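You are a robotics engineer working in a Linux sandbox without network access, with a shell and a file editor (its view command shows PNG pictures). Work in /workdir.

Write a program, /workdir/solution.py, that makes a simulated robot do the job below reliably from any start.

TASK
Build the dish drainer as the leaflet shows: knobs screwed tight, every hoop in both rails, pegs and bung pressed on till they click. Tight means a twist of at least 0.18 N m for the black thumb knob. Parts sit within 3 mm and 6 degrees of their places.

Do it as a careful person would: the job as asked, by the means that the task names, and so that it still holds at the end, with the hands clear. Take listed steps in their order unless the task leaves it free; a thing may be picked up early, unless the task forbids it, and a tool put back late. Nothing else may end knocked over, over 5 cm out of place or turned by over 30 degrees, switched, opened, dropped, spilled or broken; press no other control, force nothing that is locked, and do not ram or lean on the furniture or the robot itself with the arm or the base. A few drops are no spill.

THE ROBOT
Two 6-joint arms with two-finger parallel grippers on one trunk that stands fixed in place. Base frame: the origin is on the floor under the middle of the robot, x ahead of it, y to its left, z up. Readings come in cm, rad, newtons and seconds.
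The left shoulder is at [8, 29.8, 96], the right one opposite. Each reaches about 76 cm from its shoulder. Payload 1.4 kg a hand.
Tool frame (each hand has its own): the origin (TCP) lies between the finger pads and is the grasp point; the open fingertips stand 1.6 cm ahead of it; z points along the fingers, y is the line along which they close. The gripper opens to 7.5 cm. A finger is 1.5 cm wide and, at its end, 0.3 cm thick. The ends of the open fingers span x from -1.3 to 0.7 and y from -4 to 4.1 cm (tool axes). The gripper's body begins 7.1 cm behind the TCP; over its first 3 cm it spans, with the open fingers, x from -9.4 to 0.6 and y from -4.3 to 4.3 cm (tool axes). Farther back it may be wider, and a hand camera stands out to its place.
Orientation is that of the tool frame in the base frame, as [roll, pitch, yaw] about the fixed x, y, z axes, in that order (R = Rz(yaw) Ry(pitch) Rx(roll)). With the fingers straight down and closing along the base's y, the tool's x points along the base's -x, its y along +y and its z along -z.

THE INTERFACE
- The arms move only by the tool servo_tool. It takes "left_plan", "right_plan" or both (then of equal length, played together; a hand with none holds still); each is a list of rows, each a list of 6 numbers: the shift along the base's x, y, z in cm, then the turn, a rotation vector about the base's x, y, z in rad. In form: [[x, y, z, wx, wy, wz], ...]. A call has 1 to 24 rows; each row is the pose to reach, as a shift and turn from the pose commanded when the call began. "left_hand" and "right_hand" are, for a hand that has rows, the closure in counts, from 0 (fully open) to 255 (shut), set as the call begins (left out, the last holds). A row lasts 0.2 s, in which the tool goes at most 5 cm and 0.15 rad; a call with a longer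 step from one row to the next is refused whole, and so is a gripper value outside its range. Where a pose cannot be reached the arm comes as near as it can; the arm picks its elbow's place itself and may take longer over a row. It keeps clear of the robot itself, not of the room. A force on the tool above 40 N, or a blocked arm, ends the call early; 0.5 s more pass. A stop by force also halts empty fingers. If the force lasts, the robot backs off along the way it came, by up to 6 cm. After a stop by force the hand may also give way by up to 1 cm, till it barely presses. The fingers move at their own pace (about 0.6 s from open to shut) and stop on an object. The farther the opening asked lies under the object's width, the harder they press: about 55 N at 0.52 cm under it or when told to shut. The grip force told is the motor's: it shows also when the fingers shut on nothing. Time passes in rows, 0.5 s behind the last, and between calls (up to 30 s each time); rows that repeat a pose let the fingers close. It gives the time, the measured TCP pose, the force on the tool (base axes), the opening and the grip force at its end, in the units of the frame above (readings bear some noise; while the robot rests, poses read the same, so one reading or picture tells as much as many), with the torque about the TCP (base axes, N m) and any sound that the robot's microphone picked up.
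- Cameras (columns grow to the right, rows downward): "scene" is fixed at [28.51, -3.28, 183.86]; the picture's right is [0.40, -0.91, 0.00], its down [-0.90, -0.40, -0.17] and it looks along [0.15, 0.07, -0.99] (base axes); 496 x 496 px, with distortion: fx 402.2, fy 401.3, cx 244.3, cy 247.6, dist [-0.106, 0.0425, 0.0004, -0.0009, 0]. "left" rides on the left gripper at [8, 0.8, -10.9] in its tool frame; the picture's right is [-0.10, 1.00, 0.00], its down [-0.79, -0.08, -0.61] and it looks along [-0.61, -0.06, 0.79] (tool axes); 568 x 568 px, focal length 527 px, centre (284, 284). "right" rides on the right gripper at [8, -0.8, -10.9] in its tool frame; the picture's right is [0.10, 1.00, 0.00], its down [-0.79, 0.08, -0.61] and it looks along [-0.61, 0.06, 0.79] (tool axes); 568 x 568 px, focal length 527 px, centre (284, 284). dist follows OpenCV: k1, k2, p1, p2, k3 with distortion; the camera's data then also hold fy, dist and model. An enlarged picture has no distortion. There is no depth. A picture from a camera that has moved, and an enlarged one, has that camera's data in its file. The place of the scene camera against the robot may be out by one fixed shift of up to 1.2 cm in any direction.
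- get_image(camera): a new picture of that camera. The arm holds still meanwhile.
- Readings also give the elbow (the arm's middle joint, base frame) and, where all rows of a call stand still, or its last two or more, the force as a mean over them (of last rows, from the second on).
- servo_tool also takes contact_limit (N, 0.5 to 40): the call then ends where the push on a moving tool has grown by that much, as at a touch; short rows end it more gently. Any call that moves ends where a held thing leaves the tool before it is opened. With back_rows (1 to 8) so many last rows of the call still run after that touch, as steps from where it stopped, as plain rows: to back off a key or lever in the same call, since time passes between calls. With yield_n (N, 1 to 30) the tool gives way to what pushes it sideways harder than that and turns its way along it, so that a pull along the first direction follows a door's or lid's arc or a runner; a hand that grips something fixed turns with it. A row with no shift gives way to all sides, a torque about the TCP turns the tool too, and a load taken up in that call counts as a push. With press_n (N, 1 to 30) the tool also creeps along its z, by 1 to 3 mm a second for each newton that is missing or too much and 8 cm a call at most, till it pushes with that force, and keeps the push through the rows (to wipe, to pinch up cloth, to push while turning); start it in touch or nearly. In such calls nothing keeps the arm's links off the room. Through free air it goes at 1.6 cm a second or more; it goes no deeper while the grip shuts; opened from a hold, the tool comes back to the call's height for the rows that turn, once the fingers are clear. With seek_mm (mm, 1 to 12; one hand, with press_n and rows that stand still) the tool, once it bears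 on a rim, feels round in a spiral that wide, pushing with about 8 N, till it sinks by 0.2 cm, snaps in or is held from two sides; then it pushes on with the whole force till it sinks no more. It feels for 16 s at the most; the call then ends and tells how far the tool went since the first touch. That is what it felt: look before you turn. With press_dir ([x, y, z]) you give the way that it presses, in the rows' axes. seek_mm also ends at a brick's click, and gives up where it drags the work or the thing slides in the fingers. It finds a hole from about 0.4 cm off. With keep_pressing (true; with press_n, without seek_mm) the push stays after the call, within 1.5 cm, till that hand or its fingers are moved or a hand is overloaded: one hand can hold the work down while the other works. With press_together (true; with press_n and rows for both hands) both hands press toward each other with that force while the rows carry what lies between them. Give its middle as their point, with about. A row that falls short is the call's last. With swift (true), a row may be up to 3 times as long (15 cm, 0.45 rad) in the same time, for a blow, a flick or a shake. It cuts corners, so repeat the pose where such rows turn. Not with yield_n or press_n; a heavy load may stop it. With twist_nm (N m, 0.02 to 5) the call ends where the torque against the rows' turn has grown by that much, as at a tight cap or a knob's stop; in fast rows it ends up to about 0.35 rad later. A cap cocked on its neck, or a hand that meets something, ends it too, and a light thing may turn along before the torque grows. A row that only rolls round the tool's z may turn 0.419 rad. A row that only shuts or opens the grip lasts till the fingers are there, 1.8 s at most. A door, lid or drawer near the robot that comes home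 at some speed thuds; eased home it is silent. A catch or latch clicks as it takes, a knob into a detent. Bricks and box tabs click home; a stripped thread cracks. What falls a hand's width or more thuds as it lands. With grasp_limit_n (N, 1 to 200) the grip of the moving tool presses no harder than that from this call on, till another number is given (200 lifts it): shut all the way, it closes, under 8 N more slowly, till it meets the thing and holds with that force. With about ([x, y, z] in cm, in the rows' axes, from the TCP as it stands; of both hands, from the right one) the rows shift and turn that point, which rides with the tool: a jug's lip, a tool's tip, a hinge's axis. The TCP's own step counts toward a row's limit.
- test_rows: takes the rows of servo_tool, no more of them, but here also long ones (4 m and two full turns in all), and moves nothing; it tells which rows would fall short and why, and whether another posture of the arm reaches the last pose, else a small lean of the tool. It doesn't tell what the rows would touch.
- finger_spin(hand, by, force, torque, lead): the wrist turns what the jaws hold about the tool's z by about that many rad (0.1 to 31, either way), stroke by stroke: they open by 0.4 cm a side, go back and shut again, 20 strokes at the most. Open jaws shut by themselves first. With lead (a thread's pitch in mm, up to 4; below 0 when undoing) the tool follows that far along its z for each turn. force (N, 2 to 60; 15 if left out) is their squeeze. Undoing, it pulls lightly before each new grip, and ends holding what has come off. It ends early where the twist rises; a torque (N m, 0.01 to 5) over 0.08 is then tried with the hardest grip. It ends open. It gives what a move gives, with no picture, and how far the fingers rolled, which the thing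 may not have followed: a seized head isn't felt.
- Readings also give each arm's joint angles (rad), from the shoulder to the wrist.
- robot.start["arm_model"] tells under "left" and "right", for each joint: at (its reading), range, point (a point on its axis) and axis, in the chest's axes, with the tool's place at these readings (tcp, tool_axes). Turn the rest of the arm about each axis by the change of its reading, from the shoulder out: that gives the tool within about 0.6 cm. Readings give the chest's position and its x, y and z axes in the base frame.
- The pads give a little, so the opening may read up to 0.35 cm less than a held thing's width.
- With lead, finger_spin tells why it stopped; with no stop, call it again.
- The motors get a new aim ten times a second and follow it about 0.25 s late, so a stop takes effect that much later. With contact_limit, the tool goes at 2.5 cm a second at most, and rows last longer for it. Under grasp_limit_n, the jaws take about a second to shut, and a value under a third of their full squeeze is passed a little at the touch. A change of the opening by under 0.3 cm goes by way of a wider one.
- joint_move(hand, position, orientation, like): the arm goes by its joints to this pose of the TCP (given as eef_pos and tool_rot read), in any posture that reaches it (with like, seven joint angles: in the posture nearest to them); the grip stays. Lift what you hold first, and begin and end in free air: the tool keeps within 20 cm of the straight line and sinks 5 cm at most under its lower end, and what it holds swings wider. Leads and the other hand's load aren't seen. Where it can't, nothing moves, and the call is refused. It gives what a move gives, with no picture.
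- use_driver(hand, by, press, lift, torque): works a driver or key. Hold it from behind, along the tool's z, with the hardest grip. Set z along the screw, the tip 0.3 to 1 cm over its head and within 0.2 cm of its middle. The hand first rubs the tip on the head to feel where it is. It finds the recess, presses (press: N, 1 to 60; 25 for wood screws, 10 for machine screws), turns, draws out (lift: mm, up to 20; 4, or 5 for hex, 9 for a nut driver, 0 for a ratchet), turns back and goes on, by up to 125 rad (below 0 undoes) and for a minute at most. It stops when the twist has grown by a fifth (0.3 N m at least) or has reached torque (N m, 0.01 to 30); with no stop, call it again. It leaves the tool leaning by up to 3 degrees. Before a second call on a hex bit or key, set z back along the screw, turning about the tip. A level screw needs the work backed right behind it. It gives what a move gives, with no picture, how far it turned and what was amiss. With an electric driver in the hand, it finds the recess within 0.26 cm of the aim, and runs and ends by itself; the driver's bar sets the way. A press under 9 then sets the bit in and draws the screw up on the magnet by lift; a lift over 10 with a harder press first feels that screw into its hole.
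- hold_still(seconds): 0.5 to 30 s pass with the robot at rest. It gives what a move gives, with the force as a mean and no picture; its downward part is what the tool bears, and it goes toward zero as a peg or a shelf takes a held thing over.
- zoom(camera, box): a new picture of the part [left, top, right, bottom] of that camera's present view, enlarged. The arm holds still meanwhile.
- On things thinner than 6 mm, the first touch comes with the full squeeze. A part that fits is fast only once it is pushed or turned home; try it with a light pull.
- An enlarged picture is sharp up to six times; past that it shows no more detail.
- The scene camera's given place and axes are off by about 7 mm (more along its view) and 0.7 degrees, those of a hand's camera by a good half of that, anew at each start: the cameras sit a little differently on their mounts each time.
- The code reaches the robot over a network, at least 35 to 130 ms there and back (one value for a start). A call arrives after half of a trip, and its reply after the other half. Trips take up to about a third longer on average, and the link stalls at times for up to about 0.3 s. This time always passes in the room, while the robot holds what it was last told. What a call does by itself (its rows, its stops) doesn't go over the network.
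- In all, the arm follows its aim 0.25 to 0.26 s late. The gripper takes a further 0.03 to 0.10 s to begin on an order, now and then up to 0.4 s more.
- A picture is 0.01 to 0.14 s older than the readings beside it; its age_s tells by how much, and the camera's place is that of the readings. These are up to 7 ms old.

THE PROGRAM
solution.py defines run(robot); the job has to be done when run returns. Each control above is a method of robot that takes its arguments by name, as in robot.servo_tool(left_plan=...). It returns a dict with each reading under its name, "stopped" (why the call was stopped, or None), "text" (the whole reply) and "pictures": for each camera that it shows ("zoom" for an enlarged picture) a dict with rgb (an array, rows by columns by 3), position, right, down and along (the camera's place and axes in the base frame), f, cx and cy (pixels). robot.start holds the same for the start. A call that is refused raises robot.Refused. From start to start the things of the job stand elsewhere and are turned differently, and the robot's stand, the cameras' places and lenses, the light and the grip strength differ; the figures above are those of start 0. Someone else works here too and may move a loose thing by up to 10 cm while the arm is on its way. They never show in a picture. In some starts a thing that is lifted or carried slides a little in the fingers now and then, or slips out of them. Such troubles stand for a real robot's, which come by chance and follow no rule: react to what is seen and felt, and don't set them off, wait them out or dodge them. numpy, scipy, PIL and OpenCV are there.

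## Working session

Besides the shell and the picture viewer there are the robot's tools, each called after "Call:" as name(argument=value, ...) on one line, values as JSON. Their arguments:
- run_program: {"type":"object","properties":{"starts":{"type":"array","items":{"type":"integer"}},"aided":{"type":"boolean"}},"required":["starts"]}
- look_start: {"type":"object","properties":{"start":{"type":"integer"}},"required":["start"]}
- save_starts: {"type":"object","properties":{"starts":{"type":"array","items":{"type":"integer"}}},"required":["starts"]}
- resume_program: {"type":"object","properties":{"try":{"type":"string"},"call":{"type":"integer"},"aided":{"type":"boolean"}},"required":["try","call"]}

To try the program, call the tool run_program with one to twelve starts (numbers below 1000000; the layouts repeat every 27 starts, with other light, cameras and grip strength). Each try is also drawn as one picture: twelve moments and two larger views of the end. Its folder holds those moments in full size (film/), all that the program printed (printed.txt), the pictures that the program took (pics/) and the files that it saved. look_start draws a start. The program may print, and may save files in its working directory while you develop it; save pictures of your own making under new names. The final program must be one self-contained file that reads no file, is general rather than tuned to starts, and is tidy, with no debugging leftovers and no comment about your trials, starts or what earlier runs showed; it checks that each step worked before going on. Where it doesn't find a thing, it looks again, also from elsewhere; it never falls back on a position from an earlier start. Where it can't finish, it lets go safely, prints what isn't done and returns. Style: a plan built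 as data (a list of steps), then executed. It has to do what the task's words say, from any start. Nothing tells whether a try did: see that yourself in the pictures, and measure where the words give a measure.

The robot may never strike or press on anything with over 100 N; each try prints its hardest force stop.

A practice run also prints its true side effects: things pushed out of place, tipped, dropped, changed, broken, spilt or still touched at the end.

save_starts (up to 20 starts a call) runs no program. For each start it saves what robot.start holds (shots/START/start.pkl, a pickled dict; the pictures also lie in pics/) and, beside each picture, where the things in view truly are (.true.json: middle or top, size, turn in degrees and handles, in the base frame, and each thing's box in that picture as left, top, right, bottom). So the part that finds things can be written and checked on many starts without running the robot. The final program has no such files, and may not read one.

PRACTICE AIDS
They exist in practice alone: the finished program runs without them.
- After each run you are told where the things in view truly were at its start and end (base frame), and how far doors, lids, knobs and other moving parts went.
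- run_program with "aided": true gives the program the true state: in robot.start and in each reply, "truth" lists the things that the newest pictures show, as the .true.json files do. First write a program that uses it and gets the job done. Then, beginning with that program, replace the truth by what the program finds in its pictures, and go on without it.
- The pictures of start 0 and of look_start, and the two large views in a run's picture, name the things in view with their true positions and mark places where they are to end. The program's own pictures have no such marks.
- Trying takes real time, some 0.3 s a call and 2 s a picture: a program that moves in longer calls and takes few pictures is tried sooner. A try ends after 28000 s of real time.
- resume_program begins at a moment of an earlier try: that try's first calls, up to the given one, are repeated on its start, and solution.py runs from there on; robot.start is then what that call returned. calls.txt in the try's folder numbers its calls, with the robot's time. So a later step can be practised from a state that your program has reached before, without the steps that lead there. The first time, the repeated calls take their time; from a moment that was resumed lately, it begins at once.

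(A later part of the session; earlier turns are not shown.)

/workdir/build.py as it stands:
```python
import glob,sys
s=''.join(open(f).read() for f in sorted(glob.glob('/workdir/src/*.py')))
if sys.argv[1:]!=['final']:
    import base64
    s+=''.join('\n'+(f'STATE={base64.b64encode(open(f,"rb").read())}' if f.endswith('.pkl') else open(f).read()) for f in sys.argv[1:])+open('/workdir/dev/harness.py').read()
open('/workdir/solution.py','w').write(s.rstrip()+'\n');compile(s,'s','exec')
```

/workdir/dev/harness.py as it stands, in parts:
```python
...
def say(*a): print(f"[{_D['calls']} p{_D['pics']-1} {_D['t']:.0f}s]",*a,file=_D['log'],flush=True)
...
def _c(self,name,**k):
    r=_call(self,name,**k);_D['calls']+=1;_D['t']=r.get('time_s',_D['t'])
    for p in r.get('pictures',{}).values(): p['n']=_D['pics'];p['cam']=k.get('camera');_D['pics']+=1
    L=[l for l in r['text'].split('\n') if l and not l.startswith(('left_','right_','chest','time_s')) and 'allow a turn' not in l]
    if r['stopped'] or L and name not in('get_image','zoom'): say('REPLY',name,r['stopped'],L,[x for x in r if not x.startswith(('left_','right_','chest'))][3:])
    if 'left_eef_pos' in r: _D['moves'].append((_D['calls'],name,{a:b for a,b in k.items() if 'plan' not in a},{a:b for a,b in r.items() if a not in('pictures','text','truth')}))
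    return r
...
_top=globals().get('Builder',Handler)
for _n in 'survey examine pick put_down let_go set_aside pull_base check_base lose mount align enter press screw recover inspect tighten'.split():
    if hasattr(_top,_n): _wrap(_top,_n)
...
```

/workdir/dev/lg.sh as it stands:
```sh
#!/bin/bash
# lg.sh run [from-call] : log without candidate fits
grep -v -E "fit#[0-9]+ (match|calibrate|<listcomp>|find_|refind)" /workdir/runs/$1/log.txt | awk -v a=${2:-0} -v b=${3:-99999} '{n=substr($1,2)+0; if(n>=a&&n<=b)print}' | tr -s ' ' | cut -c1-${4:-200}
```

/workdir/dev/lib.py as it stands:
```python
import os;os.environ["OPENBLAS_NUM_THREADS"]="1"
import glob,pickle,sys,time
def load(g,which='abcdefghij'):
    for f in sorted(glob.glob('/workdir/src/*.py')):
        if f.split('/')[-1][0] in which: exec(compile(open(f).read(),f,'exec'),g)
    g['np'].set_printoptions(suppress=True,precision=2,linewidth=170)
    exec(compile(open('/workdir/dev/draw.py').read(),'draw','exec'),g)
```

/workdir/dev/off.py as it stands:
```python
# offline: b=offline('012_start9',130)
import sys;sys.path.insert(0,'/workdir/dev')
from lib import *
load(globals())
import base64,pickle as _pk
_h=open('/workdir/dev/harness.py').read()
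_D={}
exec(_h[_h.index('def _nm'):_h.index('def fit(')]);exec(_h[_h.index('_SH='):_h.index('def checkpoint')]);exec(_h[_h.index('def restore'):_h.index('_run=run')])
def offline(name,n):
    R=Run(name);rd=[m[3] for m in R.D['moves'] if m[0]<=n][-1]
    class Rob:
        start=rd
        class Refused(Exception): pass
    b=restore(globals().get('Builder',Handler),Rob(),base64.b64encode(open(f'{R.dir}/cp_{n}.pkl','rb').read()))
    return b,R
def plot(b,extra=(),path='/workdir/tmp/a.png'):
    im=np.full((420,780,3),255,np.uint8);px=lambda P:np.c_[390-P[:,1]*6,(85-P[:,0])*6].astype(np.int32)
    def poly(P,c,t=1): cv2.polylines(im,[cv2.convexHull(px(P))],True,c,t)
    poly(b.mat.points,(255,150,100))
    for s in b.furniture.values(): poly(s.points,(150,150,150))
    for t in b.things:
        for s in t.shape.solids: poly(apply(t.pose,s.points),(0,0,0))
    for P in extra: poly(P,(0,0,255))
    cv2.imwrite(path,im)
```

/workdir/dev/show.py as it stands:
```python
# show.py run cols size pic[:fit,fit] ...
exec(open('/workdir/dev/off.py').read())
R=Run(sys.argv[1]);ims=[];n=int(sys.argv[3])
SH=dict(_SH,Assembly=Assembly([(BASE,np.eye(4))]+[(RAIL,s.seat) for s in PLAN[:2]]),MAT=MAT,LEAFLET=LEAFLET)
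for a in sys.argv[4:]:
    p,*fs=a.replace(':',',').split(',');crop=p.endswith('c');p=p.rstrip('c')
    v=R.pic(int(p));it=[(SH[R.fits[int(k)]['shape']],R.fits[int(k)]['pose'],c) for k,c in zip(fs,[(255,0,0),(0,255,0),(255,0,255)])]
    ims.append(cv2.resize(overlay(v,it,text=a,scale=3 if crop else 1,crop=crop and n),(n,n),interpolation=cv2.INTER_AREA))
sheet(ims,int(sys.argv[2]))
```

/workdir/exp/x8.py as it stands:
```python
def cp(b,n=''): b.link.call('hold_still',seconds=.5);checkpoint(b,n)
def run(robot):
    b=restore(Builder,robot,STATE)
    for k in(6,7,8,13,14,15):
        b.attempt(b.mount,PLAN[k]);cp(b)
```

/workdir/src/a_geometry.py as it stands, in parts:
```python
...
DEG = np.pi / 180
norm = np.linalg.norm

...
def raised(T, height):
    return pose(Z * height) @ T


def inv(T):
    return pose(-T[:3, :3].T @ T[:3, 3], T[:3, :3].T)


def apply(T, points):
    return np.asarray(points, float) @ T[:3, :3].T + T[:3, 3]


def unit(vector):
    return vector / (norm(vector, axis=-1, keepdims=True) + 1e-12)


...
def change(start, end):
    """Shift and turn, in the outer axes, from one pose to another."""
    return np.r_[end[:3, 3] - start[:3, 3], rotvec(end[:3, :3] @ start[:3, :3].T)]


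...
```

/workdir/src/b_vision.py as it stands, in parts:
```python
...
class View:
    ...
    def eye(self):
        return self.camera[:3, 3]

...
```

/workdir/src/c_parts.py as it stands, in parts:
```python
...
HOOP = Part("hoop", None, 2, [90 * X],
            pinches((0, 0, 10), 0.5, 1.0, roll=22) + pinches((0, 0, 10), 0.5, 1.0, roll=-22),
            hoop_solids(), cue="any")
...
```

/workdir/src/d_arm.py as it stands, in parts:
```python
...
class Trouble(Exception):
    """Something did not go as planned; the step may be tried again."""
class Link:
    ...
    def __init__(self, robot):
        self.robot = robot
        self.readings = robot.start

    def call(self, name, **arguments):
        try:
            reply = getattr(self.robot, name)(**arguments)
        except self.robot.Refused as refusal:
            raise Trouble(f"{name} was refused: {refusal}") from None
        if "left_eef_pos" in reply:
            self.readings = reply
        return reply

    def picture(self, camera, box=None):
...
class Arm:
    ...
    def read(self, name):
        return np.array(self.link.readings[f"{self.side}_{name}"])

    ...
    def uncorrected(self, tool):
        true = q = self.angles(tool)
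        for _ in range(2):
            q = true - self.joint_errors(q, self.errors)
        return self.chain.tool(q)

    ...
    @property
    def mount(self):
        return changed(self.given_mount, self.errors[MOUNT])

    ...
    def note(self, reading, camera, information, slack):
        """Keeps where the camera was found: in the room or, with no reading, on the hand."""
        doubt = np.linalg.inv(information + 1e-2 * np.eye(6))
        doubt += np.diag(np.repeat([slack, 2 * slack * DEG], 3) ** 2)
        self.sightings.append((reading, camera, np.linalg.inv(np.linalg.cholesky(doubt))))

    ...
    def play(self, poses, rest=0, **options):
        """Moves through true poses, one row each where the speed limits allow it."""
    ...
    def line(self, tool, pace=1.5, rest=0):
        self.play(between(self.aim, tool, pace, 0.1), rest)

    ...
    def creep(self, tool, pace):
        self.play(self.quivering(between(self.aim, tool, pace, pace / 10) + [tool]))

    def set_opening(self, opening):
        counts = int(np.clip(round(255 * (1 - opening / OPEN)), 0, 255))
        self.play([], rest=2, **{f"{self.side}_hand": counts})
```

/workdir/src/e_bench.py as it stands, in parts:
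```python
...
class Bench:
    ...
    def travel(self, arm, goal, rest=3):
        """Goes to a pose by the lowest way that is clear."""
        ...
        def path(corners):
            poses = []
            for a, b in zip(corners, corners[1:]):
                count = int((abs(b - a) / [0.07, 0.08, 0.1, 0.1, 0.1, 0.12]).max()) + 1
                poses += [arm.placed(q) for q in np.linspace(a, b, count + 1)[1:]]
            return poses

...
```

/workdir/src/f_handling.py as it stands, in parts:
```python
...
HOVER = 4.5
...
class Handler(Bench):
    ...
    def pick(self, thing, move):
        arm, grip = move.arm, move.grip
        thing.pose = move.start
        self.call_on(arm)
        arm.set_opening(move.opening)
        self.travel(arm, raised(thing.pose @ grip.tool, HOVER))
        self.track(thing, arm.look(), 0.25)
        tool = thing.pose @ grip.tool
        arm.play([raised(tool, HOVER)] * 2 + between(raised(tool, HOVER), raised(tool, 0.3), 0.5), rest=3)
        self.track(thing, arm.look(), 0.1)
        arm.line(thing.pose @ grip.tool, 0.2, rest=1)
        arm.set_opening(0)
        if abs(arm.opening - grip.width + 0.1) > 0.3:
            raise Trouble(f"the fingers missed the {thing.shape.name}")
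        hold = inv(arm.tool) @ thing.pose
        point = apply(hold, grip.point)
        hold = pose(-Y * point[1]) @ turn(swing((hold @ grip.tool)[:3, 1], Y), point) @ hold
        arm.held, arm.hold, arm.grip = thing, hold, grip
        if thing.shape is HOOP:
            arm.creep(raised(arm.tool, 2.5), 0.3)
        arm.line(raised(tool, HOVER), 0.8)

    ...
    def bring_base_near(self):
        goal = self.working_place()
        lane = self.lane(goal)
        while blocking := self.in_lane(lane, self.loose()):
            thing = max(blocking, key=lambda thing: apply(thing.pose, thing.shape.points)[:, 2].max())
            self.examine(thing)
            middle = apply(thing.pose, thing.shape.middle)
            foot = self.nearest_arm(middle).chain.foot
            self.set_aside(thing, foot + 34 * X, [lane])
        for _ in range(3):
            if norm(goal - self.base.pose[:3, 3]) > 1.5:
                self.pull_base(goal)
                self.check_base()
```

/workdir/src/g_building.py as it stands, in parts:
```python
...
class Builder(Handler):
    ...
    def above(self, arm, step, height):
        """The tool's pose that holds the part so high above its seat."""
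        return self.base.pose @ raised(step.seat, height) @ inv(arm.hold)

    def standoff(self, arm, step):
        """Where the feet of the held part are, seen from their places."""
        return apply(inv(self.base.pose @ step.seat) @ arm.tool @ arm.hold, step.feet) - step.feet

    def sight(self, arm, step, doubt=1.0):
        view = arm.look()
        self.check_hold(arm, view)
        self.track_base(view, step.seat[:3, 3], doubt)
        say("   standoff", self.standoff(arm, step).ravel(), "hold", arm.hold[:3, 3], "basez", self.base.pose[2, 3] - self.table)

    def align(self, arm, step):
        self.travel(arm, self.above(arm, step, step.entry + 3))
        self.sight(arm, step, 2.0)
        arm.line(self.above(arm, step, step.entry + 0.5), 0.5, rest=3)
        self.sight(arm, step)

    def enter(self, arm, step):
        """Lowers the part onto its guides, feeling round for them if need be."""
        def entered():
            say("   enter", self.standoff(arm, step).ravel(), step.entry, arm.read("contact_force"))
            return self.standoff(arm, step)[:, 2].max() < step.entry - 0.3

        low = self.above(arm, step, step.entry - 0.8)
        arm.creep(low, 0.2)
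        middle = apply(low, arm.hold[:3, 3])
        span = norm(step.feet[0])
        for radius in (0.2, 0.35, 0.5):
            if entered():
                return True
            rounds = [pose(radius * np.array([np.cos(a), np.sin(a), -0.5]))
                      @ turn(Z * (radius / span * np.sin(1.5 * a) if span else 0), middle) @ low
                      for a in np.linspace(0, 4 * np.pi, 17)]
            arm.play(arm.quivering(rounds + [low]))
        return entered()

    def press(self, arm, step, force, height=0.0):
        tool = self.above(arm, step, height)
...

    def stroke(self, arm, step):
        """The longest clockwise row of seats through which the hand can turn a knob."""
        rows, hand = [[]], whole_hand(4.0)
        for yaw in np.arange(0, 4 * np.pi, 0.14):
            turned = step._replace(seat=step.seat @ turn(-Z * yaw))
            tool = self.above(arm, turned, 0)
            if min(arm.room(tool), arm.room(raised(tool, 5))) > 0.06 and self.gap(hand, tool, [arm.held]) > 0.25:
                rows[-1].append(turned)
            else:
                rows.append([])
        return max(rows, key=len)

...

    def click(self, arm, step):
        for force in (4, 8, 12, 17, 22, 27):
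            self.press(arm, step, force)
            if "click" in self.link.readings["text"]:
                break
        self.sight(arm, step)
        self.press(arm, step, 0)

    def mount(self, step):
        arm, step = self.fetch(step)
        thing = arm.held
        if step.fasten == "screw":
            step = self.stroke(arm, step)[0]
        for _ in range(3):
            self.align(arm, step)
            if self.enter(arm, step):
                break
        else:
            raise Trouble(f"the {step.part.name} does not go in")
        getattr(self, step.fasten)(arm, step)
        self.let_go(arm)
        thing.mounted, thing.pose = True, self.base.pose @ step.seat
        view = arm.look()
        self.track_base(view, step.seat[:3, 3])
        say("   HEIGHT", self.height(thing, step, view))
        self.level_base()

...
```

```bash
cd /workdir
cat > tmp/e.py <<'E'
import sys;sys.path.insert(0,'dev');from ed import ed
ed('d','''        self.readings = robot.start
''','''        self.readings = robot.start
        self.heard = ""
''','''            self.readings = reply
''','''            self.readings = reply
        self.heard += str(reply.get("heard", ""))
''',
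'    def set_opening','''    def press(self, force, rest=5, **options):
        """Bears straight down with a force."""
        down = unit(change(self.order, self.uncorrected(raised(self.aim, -1)))[:3])
        self.play([], rest, press_n=force, press_dir=down.tolist(), **options)
        self.order = self.reading

    def set_opening''')
ed('g',('    def enter(','    def stroke'),'''    def enter(self, arm, step):
        """Tries whether the part goes onto its guides; if not, lifts it off again."""
        arm.line(self.above(arm, step, step.entry - 0.7), 0.3)
        say("   enter", self.standoff(arm, step).ravel(), step.entry, arm.read("contact_force"), arm.read("torque"))
        if self.standoff(arm, step)[:, 2].max() < step.entry - 0.3:
            return True
        arm.line(self.above(arm, step, step.entry + 0.6), rest=3)
        return False

    def press(self, arm, step, force, **options):
        arm.press(force, **options)
        say("   press", force, self.standoff(arm, step).ravel(), arm.read("contact_force"), arm.read("torque"))

    def lay(self, arm, step):
        arm.line(self.above(arm, step, -0.1), 0.3)
        say("   laid", self.standoff(arm, step).ravel(), arm.read("contact_force"), arm.read("torque"))
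        self.press(arm, step, 3)
        self.sight(arm, step)

''',('    def click(','    def mount'),'''    def click(self, arm, step):
        self.press(arm, step, 22, seek_mm=4)
        self.link.call("hold_still", seconds=1)
        say("   after", self.standoff(arm, step).ravel(), arm.read("contact_force"), arm.read("torque"))
        self.sight(arm, step)

''',('        for _ in range(3):\n            self.align','        else:\n            raise Trouble(f"the {step.part.name} does not go in'),'''        self.travel(arm, self.above(arm, step, step.entry + 3))
        self.sight(arm, step, 2.0)
        for _ in range(5):
            arm.line(self.above(arm, step, step.entry + 0.6), 0.5, rest=3)
            self.sight(arm, step)
            arm.line(self.above(arm, step, step.entry + 0.3), 0.2, rest=3)
            say("   ready", self.standoff(arm, step).ravel())
            if step.fasten == "click" or self.enter(arm, step):
                break
''',('    def align','    def enter'),'')
ed('dev/harness.py',",L,[x for x in r if not x.startswith(('left_','right_','chest'))][3:])",",L)"," align enter press "," ","name,r['stopped'],L","name,bool(r['stopped']),L")
E
python tmp/e.py; python build.py exp/x8.py runs/014_start9/cp_326.pkl
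```

```text
(no output)
```

Call:
resume_program(try="014_start9", call=326, aided=true)

```text
start 9: the program ran to its end; ended at 934 s after 17 calls; force stops 0; side effects: drainer bung is still touched; picture: runs/020_start9/film.png
truly, at the start (base frame, cm): drainer base middle [51.9, 4.3, 76.5], turned -90.0 degrees; beech rail middle [31.4, 9.3, 75.7], turned -90.0 degrees; beech rail middle [37.4, 9.3, 75.7], turned -90.0 degrees; wire hoop middle [34.8, 35.3, 80.2], turned -90.0 degrees; wire hoop middle [39.4, 35.3, 80.2], turned -90.0 degrees; wire hoop middle [44.0, 35.3, 80.2], turned -90.0 degrees; wire hoop middle [48.6, 35.3, 80.2], turned -90.0 degrees; wire hoop middle [53.2, 35.3, 80.2], turned -90.0 degrees; wire hoop middle [57.8, 35.3, 80.2], turned -90.0 degrees; cutlery cup middle [42.2, -28.4, 78.7], turned -179.0 degrees; cutlery divider middle [56.3, -33.9, 79.6], turned -48.0 degrees; black thumb knob middle [27.1, -41.4, 74.9], turned 160.0 degrees; black thumb knob middle [44.6, -48.1, 74.9], turned -126.0 degrees; black thumb knob middle [28.8, -17.3, 75.6], turned -133.0 degrees; black thumb knob middle [38.9, -20.8, 75.6], turned 5.0 degrees; glass peg middle [33.9, -11.0, 79.4], turned 144.0 degrees
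truly, at the end (base frame, cm): drainer base middle [39.1, 2.2, 76.5], turned -94.0 degrees; beech rail middle [34.5, 8.1, 76.3], turned -94.0 degrees; beech rail middle [44.4, 7.4, 76.3], turned -94.0 degrees; wire hoop middle [34.8, 35.3, 80.2], turned -90.0 degrees; wire hoop middle [39.4, 35.3, 80.2], turned -90.0 degrees; wire hoop middle [44.0, 35.3, 80.2], turned -90.0 degrees; wire hoop middle [48.6, 35.3, 80.2], turned -90.0 degrees; wire hoop middle [53.2, 35.3, 80.2], turned -90.0 degrees; wire hoop middle [57.8, 35.3, 80.2], turned -90.0 degrees; cutlery cup middle [42.2, -28.4, 78.7], turned -179.0 degrees; cutlery divider middle [56.3, -33.9, 79.6], turned -48.0 degrees; black thumb knob middle [44.6, -48.1, 74.9], turned -126.0 degrees; black thumb knob middle [38.9, -20.8, 75.6], turned 5.0 degrees; glass peg middle [63.3, -28.6, 79.4], turned -106.0 degrees; glass peg middle [45.9, -36.4, 79.4], turned -6.0 degrees; drain bung middle [37.3, -14.5, 76.4], turned 156.0 degrees
Traceback (most recent call last):
  File "solution.py", line 1833, in run
    try: _run(robot)
         ~~~~^^^^^^^
  File "solution.py", line 1757, in run
    b.attempt(b.mount,PLAN[k]);cp(b)
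    ~~~~~~~~~^^^^^^^^^^^^^^^^^
  File "solution.py", line 1745, in attempt
    return action(*arguments)
  File "solution.py", line 1801, in g
    try: r=f(self,*a,**k)
           ~^^^^^^^^^^^^^
  File "solution.py", line 1722, in mount
    getattr(self, step.fasten)(arm, step)
    ~~~~~~~~~~~~~~~~~~~~~~~~~~^^^^^^^^^^^
  File "solution.py", line 1701, in click
    self.press(arm, step, 22, seek_mm=4)
    ~~~~~~~~~~^^^^^^^^^^^^^^^^^^^^^^^^^^
  File "solution.py", line 1633, in press
    arm.press(force, **options)
    ~~~~~~~~~^^^^^^^^^^^^^^^^^^
  File "solution.py", line 856, in press
    self.play([], rest, press_n=force, press_dir=down.tolist(), **options)
    ~~~~~~~~~^^^^^^^^^^^^^^^^^^^^^^^^^^^^^^^^^^^^^^^^^^^^^^^^^^^^^^^^^^^^^
  File "solution.py", line 833, in play
    raise Trouble(f"the {self.side} arm was stopped: {reply['stopped'] or 'out of reach'}")
<run_path>.Trouble: the right arm was stopped: stopped in row 5 (right hand): it sank and bears again, or is held from two sides; the commanded pose is now the measured one
calls 343 pics 5 sim 933.9 real 56 cpu 7
```

```bash
cd /workdir; dev/lg.sh 020_start9 0 999 400 | grep -v -E "check_hold (bung|peg|divider)|LET_GO|CHECKP"
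```

```text
[326 p-1 0s] MOUNT 
[326 p-1 0s] EXAMINE bung@[ 49.76 -21.7 74.19] T2
[329 p0 898s] PICK bung@[ 49.33 -21.07 74.2 ] T0 move(right c=4.5 g=0.25 z0=[ 0.12 0.03 -0.99] to [ 36.98 -14.19 74.84] x1=[-0.9 -0.42 -0.13])
[339 p3 918s] fit#14 track_base Assembly s=0.73 n=310 at [38.79 2.88 74.28] d=[-0.24 0.39 -0.01 -0.11 -0.01 0.31]
[339 p3 918s] standoff [-0.24 -0.44 3.57] hold [0.02 0. 2.93] basez 0.6933396751228713
[341 p4 921s] fit#17 track_base Assembly s=0.76 n=266 at [38.69 2.95 74.22] d=[-0.09 0.06 -0.09 0.04 -0.01 0.13]
[341 p4 921s] standoff [-0.19 0.07 1.72] hold [0.02 0.01 2.93] basez 0.6366107042717459
[342 p4 923s] ready [-0.19 0.09 1.27]
[343 p4 934s] REPLY servo_tool True ['the right tool went since the first touch: [0.36, 0.01, -0.77]', 'heard: snap', 'stopped in row 5 (right hand): it sank and bears again, or is held from two sides; the commanded pose is now the measured one']
[343 p4 934s] TROUBLE in mount the right arm was stopped: stopped in row 5 (right hand): it sank and bears again, or is held from two sides; the commanded pose is now the measured one
```

```bash
cd /workdir; cat > tmp/e.py <<'E'
import sys;sys.path.insert(0,'dev');from ed import ed
ed('d','if "twist_nm" in options and reply["stopped"]:','if reply["stopped"] and options.keys() & {"twist_nm", "press_n", "contact_limit"}:')
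E
python tmp/e.py; python build.py exp/x8.py runs/014_start9/cp_326.pkl
```

```text
(no output)
```

Call:
resume_program(try="014_start9", call=326, aided=true)

```text
start 9: the program ran to its end; ended at 1025 s after 69 calls; force stops 0; side effects: drainer hoop1 is still touched; picture: runs/021_start9/film.png
truly, at the start (base frame, cm): drainer base middle [51.9, 4.3, 76.5], turned -90.0 degrees; beech rail middle [31.4, 9.3, 75.7], turned -90.0 degrees; beech rail middle [37.4, 9.3, 75.7], turned -90.0 degrees; wire hoop middle [34.8, 35.3, 80.2], turned -90.0 degrees; wire hoop middle [39.4, 35.3, 80.2], turned -90.0 degrees; wire hoop middle [44.0, 35.3, 80.2], turned -90.0 degrees; wire hoop middle [48.6, 35.3, 80.2], turned -90.0 degrees; wire hoop middle [53.2, 35.3, 80.2], turned -90.0 degrees; wire hoop middle [57.8, 35.3, 80.2], turned -90.0 degrees; cutlery cup middle [42.2, -28.4, 78.7], turned -179.0 degrees; cutlery divider middle [56.3, -33.9, 79.6], turned -48.0 degrees; black thumb knob middle [27.1, -41.4, 74.9], turned 160.0 degrees; black thumb knob middle [44.6, -48.1, 74.9], turned -126.0 degrees; black thumb knob middle [28.8, -17.3, 75.6], turned -133.0 degrees; black thumb knob middle [38.9, -20.8, 75.6], turned 5.0 degrees; glass peg middle [33.9, -11.0, 79.4], turned 144.0 degrees
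truly, at the end (base frame, cm): drainer base middle [39.1, 2.2, 76.5], turned -94.0 degrees; beech rail middle [34.5, 8.1, 76.3], turned -94.0 degrees; beech rail middle [44.4, 7.4, 76.3], turned -94.0 degrees; wire hoop middle [39.0, 0.1, 80.4], turned 176.0 degrees; wire hoop middle [38.9, 3.2, 82.4], turned 177.0 degrees; wire hoop middle [44.0, 35.3, 80.2], turned -90.0 degrees; wire hoop middle [48.6, 35.3, 80.2], turned -90.0 degrees; wire hoop middle [53.2, 35.3, 80.2], turned -90.0 degrees; wire hoop middle [57.8, 35.3, 80.2], turned -90.0 degrees; cutlery cup middle [42.2, -28.4, 78.7], turned -179.0 degrees; cutlery divider middle [56.3, -33.9, 79.6], turned -48.0 degrees; black thumb knob middle [44.6, -48.1, 74.9], turned -126.0 degrees; black thumb knob middle [35.5, -28.1, 75.6], turned -41.0 degrees; black thumb knob middle [38.9, -20.8, 75.6], turned 5.0 degrees; glass peg middle [37.0, -33.7, 79.4], turned 81.0 degrees; glass peg middle [63.3, -28.6, 79.4], turned -106.0 degrees
Traceback (most recent call last):
  File "solution.py", line 1833, in run
    try: _run(robot)
         ~~~~^^^^^^^
  File "solution.py", line 1757, in run
    b.attempt(b.mount,PLAN[k]);cp(b)
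    ~~~~~~~~~^^^^^^^^^^^^^^^^^
  File "solution.py", line 1745, in attempt
    return action(*arguments)
  File "solution.py", line 1801, in g
    try: r=f(self,*a,**k)
           ~^^^^^^^^^^^^^
  File "solution.py", line 1715, in mount
    self.sight(arm, step)
    ~~~~~~~~~~^^^^^^^^^^^
  File "solution.py", line 1620, in sight
    self.track_base(view, step.seat[:3, 3], doubt)
    ~~~~~~~~~~~~~~~^^^^^^^^^^^^^^^^^^^^^^^^^^^^^^^
  File "solution.py", line 1532, in track_base
    self.track_base(view, point, 6.0)
    ~~~~~~~~~~~~~~~^^^^^^^^^^^^^^^^^^
  File "solution.py", line 1534, in track_base
    raise Trouble("the base has moved")
<run_path>.Trouble: the base has moved
calls 395 pics 19 sim 1024.9 real 224 cpu 13
```

```bash
cd /workdir; dev/lg.sh 021_start9 342 999 300 | grep -v -E "check_hold (bung|peg|divider)|LET_GO|CHECKP"
```

```text
[342 p4 922s] ready [-0.19 0.12 1.27]
[343 p4 927s] REPLY servo_tool True ['the right tool went since the first touch: [0.27, -0.04, -0.78]', 'heard: snap', 'stopped in row 5 (right hand): it sank and bears again, or is held from two sides; the commanded pose is now the measured one']
[343 p4 927s] press 22 [ 0.09 -0.06 -0.06] [3.5 1.3 7.5] [-0.12 0.18 -0.01]
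[344 p4 929s] after [ 0.11 -0.06 -0.05] [4.6 1.6 7.4] [-0.07 0.16 0.01]
[345 p5 929s] fit#20 track_base Assembly s=0.76 n=202 at [38.72 2.93 74.2 ] d=[ 0.06 -0.05 -0.01 0.06 0.03 -0.13]
[345 p5 929s] standoff [ 0.11 -0. -0.02] hold [-0.05 0.01 2.93] basez 0.6126727180602671
[348 p6 933s] fit#21 track_base Assembly s=0.73 n=295 at [38.73 3. 74.36] d=[ 0.01 0.07 0.18 0.09 -0.01 0.04]
[348 p6 933s] fit#22 height bung s=0.92 n=49 at [ 36.8 -13.7 75.01] d=[ 0. 0. 0.12 -0.02 0.06 0. ]
[348 p6 933s] fit#23 height bung s=0.92 n=49 at [ 36.79 -13.7 75.03] d=[-0. -0. -0.29 0.01 0.01 0. ]
[348 p6 933s] HEIGHT 0.12271007055782945
[349 p6 934s] MOUNT 
[349 p6 934s] EXAMINE hoop@[35.22 36.41 74.69] T1
[353 p7 941s] PICK hoop@[34.56 36.05 74.4 ] T1 move(left c=3.6 g=0.00 z0=[ 0.36 0. -0.93] to [38.57 1.01 74.9 ] x1=[-1. 0.08 0. ])
[366 p10 973s] fit#48 check_hold hoop s=0.70 n=165 at [38.9 1.25 79.78] d=[ 0.04 0.05 0.03 0.4 -0.12 0.06]
[366 p10 973s] fit#49 check_hold hoop s=0.71 n=166 at [38.87 1.25 79.83] d=[0.02 0.05 0.08 0.29 0.05 0.08]
[366 p10 973s] fit#50 track_base Assembly s=0.66 n=319 at [38.9 2.81 74.44] d=[ 0.18 -0.19 0.16 -0.44 -0.06 0.08]
[366 p10 973s] standoff [0.12 0.4 4.7 0.13 0.42 4.72] hold [-0.16 3.79 9.82] basez 0.8554132108686758
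[368 p11 975s] fit#51 check_hold hoop s=0.71 n=165 at [39.08 0.91 77.83] d=[ 0. -0. 0.01 0. 0.03 -0.01]
[368 p11 975s] fit#52 check_hold hoop s=0.71 n=165 at [39.06 0.92 77.85] d=[-0.03 0.01 0.03 0.01 0.21 -0.04]
[368 p11 975s] fit#53 track_base Assembly s=0.68 n=322 at [38.84 2.78 74.37] d=[-0.06 -0.03 -0.08 -0.35 0.09 0.01]
[368 p11 975s] standoff [0.38 0.11 2.87 0.39 0.15 2.77] hold [-0.16 3.78 9.81] basez 0.7875176581864167
[369 p11 977s] ready [0.39 0.09 2.46 0.41 0.13 2.36]
[370 p11 978s] enter [0.02 0.06 1.49 0.03 0.12 1.5 ] 2.0 [-2.8 1.4 2.3] [0.07 0.1 0.04]
[371 p11 980s] laid [ 0.06 -0.01 0.03 0.07 0.07 0.02] [ 0.2 -0.4 2.5] [0.04 0.11 0. ]
[372 p11 982s] press 3 [ 0.04 -0.19 -0.12 0.05 -0.11 -0.11] [1.1 0.1 4.3] [ 0.13 0.13 -0.02]
[373 p12 982s] fit#54 check_hold hoop s=0.73 n=152 at [38.72 0.75 74.9 ] d=[ 0. 0.11 0. 0.65 -0.05 0.01]
[373 p12 982s] fit#55 check_hold hoop s=0.74 n=151 at [38.65 0.82 74.92] d=[-0.06 0.18 0.03 0.99 0.3 -0.15]
[373 p12 982s] fit#56 track_base Assembly s=0.66 n=325 at [38.84 2.66 74.35] d=[ 0. -0.13 -0.03 -0.46 0.21 -0.29]
[373 p12 982s] standoff [ 0.03 0.07 -0.09 0.05 0.09 -0.09] hold [-0.16 3.88 9.77] basez 0.7662367080946524
[376 p13 986s] fit#57 track_base Assembly s=0.67 n=310 at [38.87 2.67 74.58] d=[ 0.03 0.01 0.21 -0.68 -0.11 0.01]
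[376 p13 986s] fit#58 height hoop s=0.70 n=137 at [38.71 0.69 75.44] d=[ 0.01 -0.01 0.23 0.94 0.32 -0.1 ]
[376 p13 986s] fit#59 height hoop s=0.68 n=141 at [38.7 0.69 75.61] d=[ 0. -0.01 -0.2 0.59 0.17 -0.14]
[376 p13 986s] HEIGHT 0.22634777459589372
[377 p13 988s] MOUNT 
[377 p13 988s] EXAMINE hoop@[39.82 36.25 74.75] T1
[380 p14 993s] PICK hoop@[39.57 36.03 74.53] T1 move(left c=3.9 g=0.00 z0=[ 0.39 -0.01 -0.92] to [38.96 3.65 74.9 ] x1=[-0.98 0.07 0. ])
[393 p17 1023s] fit#76 check_hold hoop s=0.60 n=163 at [38.73 3.79 78.62] d=[-0.11 0.05 -0. 0.47 0.09 0.07]
[393 p17 1023s] fit#77 check_hold hoop s=0.65 n=164 at [38.48 3.97 78.74] d=[-0.37 0.24 0.12 1.2 1.14 -0.33]
[393 p17 1023s] fit#78 track_base Assembly s=0.53 n=263 at [38.87 2.53 74.87] d=[ 0. -0.14 0.59 -1.02 -0.52 0.28]
[393 p17 1023s] standoff [-0.61 0.48 2.88 0.14 -0.04 3.12] hold [0.25 3.79 9.54] basez 1.2917578304558788
[395 p18 1025s] fit#79 check_hold hoop s=0.66 n=157 at [38.96 3.74 76.91] d=[-0.03 0.03 0.01 0.13 0.01 -0.01]
[395 p18 1025s] fit#80 check_hold hoop s=0.68 n=157 at [38.85 3.82 77. ] d=[-0.14 0.11 0.1 0.37 0.4 -0.24]
[395 p18 1025s] fit#81 track_base Assembly s=0.16 n=302 at [38.93 2.35 75.08] d=[ 0.07 -0.19 0.22 -0.52 -0.05 0.12]
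[395 p18 1025s] fit#82 track_base Assembly s=0.22 n=298 at [39.07 1.58 75.41] d=[ 0.2 -0.95 0.55 -0.1 -0.1 1.61]
[395 p18 1025s] TROUBLE in mount the base has moved
```

```bash
cd /workdir; python dev/show.py 021_start9 3 500 11:53,52 13:57,58 15 16 17:78,77 18:81,80; cat > dev/mv.py <<'E'
exec(open('/workdir/dev/off.py').read())
R=Run(sys.argv[1]);s=sys.argv[2]
for n,name,k,r in R.D['moves']:
    if int(sys.argv[3])<=n<=int(sys.argv[4]): print(n,r['time_s'],k,r[s+'_eef_pos'],r[s+'_tool_rot'],'F',r[s+'_contact_force'],r[s+'_torque'],r[s+'_gripper_width'],r.get('lag',''))
E
python dev/mv.py 021_start9 left 378 395;  python dev/mv.py 021_start9 left 359 367
```

```text
378 989.2 {'left_hand': 0} [39.06, -0.28, 89.84] [-2.743, 0.026, 3.075] F [4.5, -2.8, -0.6] [-0.07, 0.0, -0.01] 7.46 
379 993.0 {} [28.8, 27.63, 97.12] [2.625, 0.248, -3.101] F [3.2, -3.4, 1.0] [-0.11, -0.01, 0.02] 7.46 
381 995.6 {'left_hand': 170} [28.75, 27.67, 97.17] [2.627, 0.25, -3.101] F [1.9, -3.1, -0.7] [-0.07, 0.0, 0.02] 2.48 
382 1000.0 {} [39.14, 35.77, 89.68] [-2.744, 0.023, -1.566] F [-2.1, -1.2, 2.6] [0.06, 0.09, -0.04] 2.48 
384 1003.6 {} [39.07, 35.85, 85.29] [-2.725, 0.023, -1.56] F [0.3, -0.6, 3.3] [0.0, 0.09, 0.04] 2.48 
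386 1004.9 {} [39.05, 35.77, 84.96] [-2.733, 0.019, -1.564] F [-5.7, -1.6, 1.2] [0.06, 0.06, -0.05] 2.48 
387 1006.1 {'left_hand': 255} [39.19, 35.71, 85.08] [-2.73, 0.021, -1.565] F [-5.4, -1.2, 0.1] [-0.01, -0.11, 0.0] 0.4 
388 1011.5 {} [39.4, 35.68, 86.69] [-2.728, 0.029, -1.567] F [4.0, 3.7, -2.9] [-0.03, -0.06, -0.09] 0.4 
389 1014.8 {} [39.19, 35.71, 87.17] [-2.735, 0.028, -1.562] F [-0.3, -0.2, -0.4] [-0.01, 0.06, 0.04] 0.4 
390 1016.0 {} [39.49, 35.81, 89.41] [-2.717, 0.03, -1.562] F [1.6, -0.3, -4.1] [0.1, -0.05, 0.03] 0.4 
391 1021.9 {} [39.15, 2.7, 89.2] [-2.78, 0.019, 3.11] F [0.4, -0.8, 1.6] [0.06, 0.09, 0.07] 0.4 
392 1022.6 {} [39.17, 2.68, 89.18] [-2.78, 0.019, 3.11] F [-0.1, -1.3, 1.6] [0.1, 0.08, 0.11] 0.4 
394 1024.9 {} [39.25, 2.91, 87.47] [-2.752, 0.035, 3.1] F [4.6, -3.3, -0.4] [0.12, 0.04, 0.1] 0.4 
359 954.1 {} [34.55, 35.39, 85.36] [-2.743, 0.016, -1.578] F [-4.2, -0.5, 0.5] [0.02, 0.04, 0.02] 2.54 
360 955.2 {'left_hand': 255} [34.54, 35.44, 85.37] [-2.744, 0.016, -1.576] F [-4.2, -2.3, 0.6] [0.03, 0.02, -0.03] 0.37 
361 960.6 {} [34.72, 35.35, 87.06] [-2.751, 0.023, -1.58] F [5.6, 2.9, -1.5] [-0.04, 0.07, -0.02] 0.37 
362 964.6 {} [34.81, 35.27, 87.9] [-2.744, 0.026, -1.585] F [-3.1, -1.6, -1.8] [0.0, -0.04, 0.0] 0.37 
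363 965.8 {} [34.71, 35.85, 89.6] [-2.73, 0.025, -1.566] F [0.1, -1.5, -4.9] [0.05, -0.01, 0.09] 0.37 
364 971.7 {} [38.66, 0.45, 90.66] [-2.782, 0.0, 3.082] F [6.1, -4.8, 0.2] [0.07, 0.07, 0.1] 0.37 
365 972.9 {} [38.99, 0.27, 90.63] [-2.775, 0.016, 3.083] F [6.9, -4.5, 0.6] [0.07, 0.08, 0.05] 0.37 
367 975.3 {} [39.06, 0.07, 88.67] [-2.763, 0.026, 3.081] F [-3.3, 1.1, 2.7] [0.14, 0.05, 0.06] 0.37 
```

View /workdir/tmp/a.png

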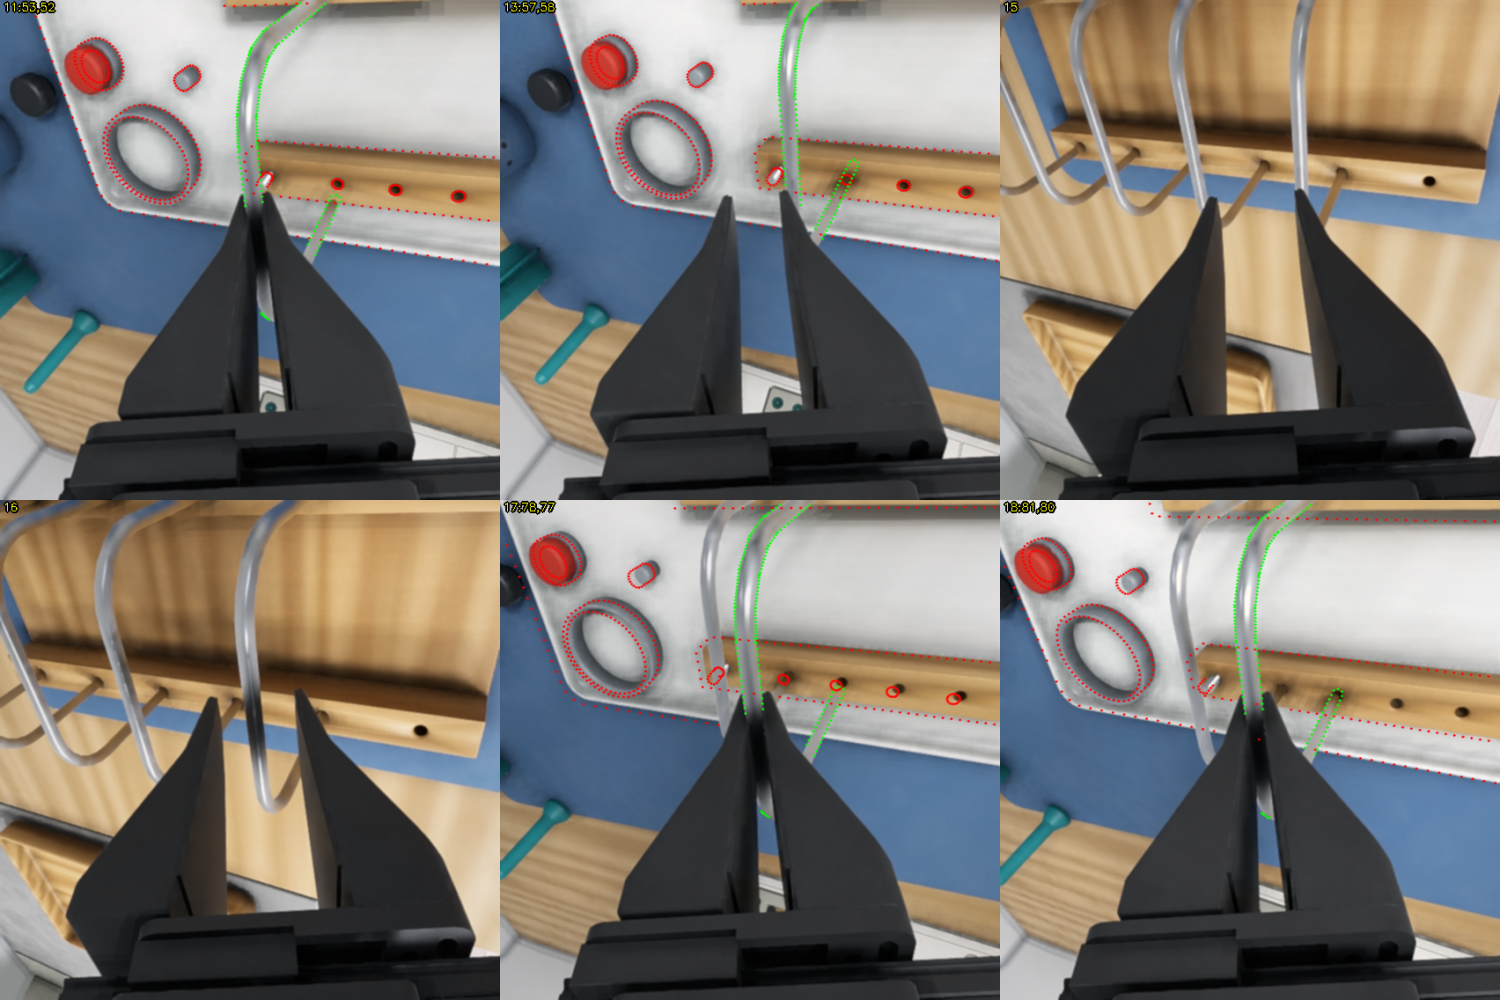

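```bash
cd /workdir; cat > tmp/e.py <<'E'
import sys;sys.path.insert(0,'dev');from ed import ed
ed('a',('def inv(T)','def apply'),'','norm = np.linalg.norm','norm, inv = np.linalg.norm, np.linalg.inv')
ed('d','doubt = np.linalg.inv(','doubt = inv(','np.linalg.inv(np.linalg.chol','inv(np.linalg.chol')
ed('f','''        if thing.shape is HOOP:
            arm.creep(raised(arm.tool, 2.5), 0.3)
        arm.line(raised(tool, HOVER), 0.8)''','''        arm.line(raised(arm.tool, HOVER), 0.4 if thing.shape is HOOP else 0.8)''')
ed('exp/x8.py','(6,7,8,13,14,15)','(7,8,13,14,15,4)')
E
python tmp/e.py; python build.py exp/x8.py runs/014_start9/cp_326.pkl; python - <<'E'
import pickle,numpy as np
c=pickle.load(open('/workdir/runs/014_start9/cp_326.pkl','rb'));R=c['things'][0]['pose'][:3,:3];print(abs(R@R.T-np.eye(3)).max())
E
```

```text
1.4847524437699988e-06
```

Call:
resume_program(try="014_start9", call=326, aided=true)

```text
start 9: the program ran to its end; ended at 2076 s after 539 calls; force stops 0; side effects: none; picture: runs/022_start9/film.png
truly, at the start (base frame, cm): drainer base middle [51.9, 4.3, 76.5], turned -90.0 degrees; beech rail middle [31.4, 9.3, 75.7], turned -90.0 degrees; beech rail middle [37.4, 9.3, 75.7], turned -90.0 degrees; wire hoop middle [34.8, 35.3, 80.2], turned -90.0 degrees; wire hoop middle [39.4, 35.3, 80.2], turned -90.0 degrees; wire hoop middle [44.0, 35.3, 80.2], turned -90.0 degrees; wire hoop middle [48.6, 35.3, 80.2], turned -90.0 degrees; wire hoop middle [53.2, 35.3, 80.2], turned -90.0 degrees; wire hoop middle [57.8, 35.3, 80.2], turned -90.0 degrees; cutlery cup middle [42.2, -28.4, 78.7], turned -179.0 degrees; cutlery divider middle [56.3, -33.9, 79.6], turned -48.0 degrees; black thumb knob middle [27.1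, -41.4, 74.9], turned 160.0 degrees; black thumb knob middle [44.6, -48.1, 74.9], turned -126.0 degrees; black thumb knob middle [28.8, -17.3, 75.6], turned -133.0 degrees; black thumb knob middle [38.9, -20.8, 75.6], turned 5.0 degrees; glass peg middle [33.9, -11.0, 79.4], turned 144.0 degrees
truly, at the end (base frame, cm): drainer base middle [39.1, 2.2, 76.5], turned -94.0 degrees; beech rail middle [34.5, 8.0, 76.3], turned -94.0 degrees; beech rail middle [44.4, 7.4, 76.3], turned -94.0 degrees; wire hoop middle [38.9, 0.2, 80.4], turned 177.0 degrees; wire hoop middle [39.2, 3.1, 80.4], turned 176.0 degrees; wire hoop middle [44.0, 35.3, 80.2], turned -90.0 degrees; wire hoop middle [48.6, 35.3, 80.2], turned -90.0 degrees; wire hoop middle [53.2, 35.3, 80.2], turned -90.0 degrees; wire hoop middle [57.8, 35.3, 80.2], turned -90.0 degrees; cutlery cup middle [43.2, -12.7, 79.3], turned -169.0 degrees; cutlery divider middle [53.2, -0.3, 79.6], turned 44.0 degrees; black thumb knob middle [44.6, -48.1, 74.9], turned -126.0 degrees; black thumb knob middle [35.5, -28.1, 75.6], turned -41.0 degrees; black thumb knob middle [38.9, -20.8, 75.6], turned 5.0 degrees; glass peg middle [37.0, -33.7, 79.4], turned 81.0 degrees; glass peg middle [63.3, -28.6, 79.4], turned -106.0 degrees
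Traceback (most recent call last):
  File "solution.py", line 1827, in run
    try: _run(robot)
         ~~~~^^^^^^^
  File "solution.py", line 1751, in run
    b.attempt(b.mount,PLAN[k]);cp(b)
    ~~~~~~~~~^^^^^^^^^^^^^^^^^
  File "solution.py", line 1739, in attempt
    return action(*arguments)
  File "solution.py", line 1795, in g
    try: r=f(self,*a,**k)
           ~^^^^^^^^^^^^^
  File "solution.py", line 1701, in mount
    arm, step = self.fetch(step)
                ~~~~~~~~~~^^^^^^
  File "solution.py", line 1601, in fetch
    raise Trouble(f"the {part.name} cannot be gripped as it has to be")
<run_path>.Trouble: the divider cannot be gripped as it has to be
calls 865 pics 122 sim 2076.2 real 1355 cpu 171
```

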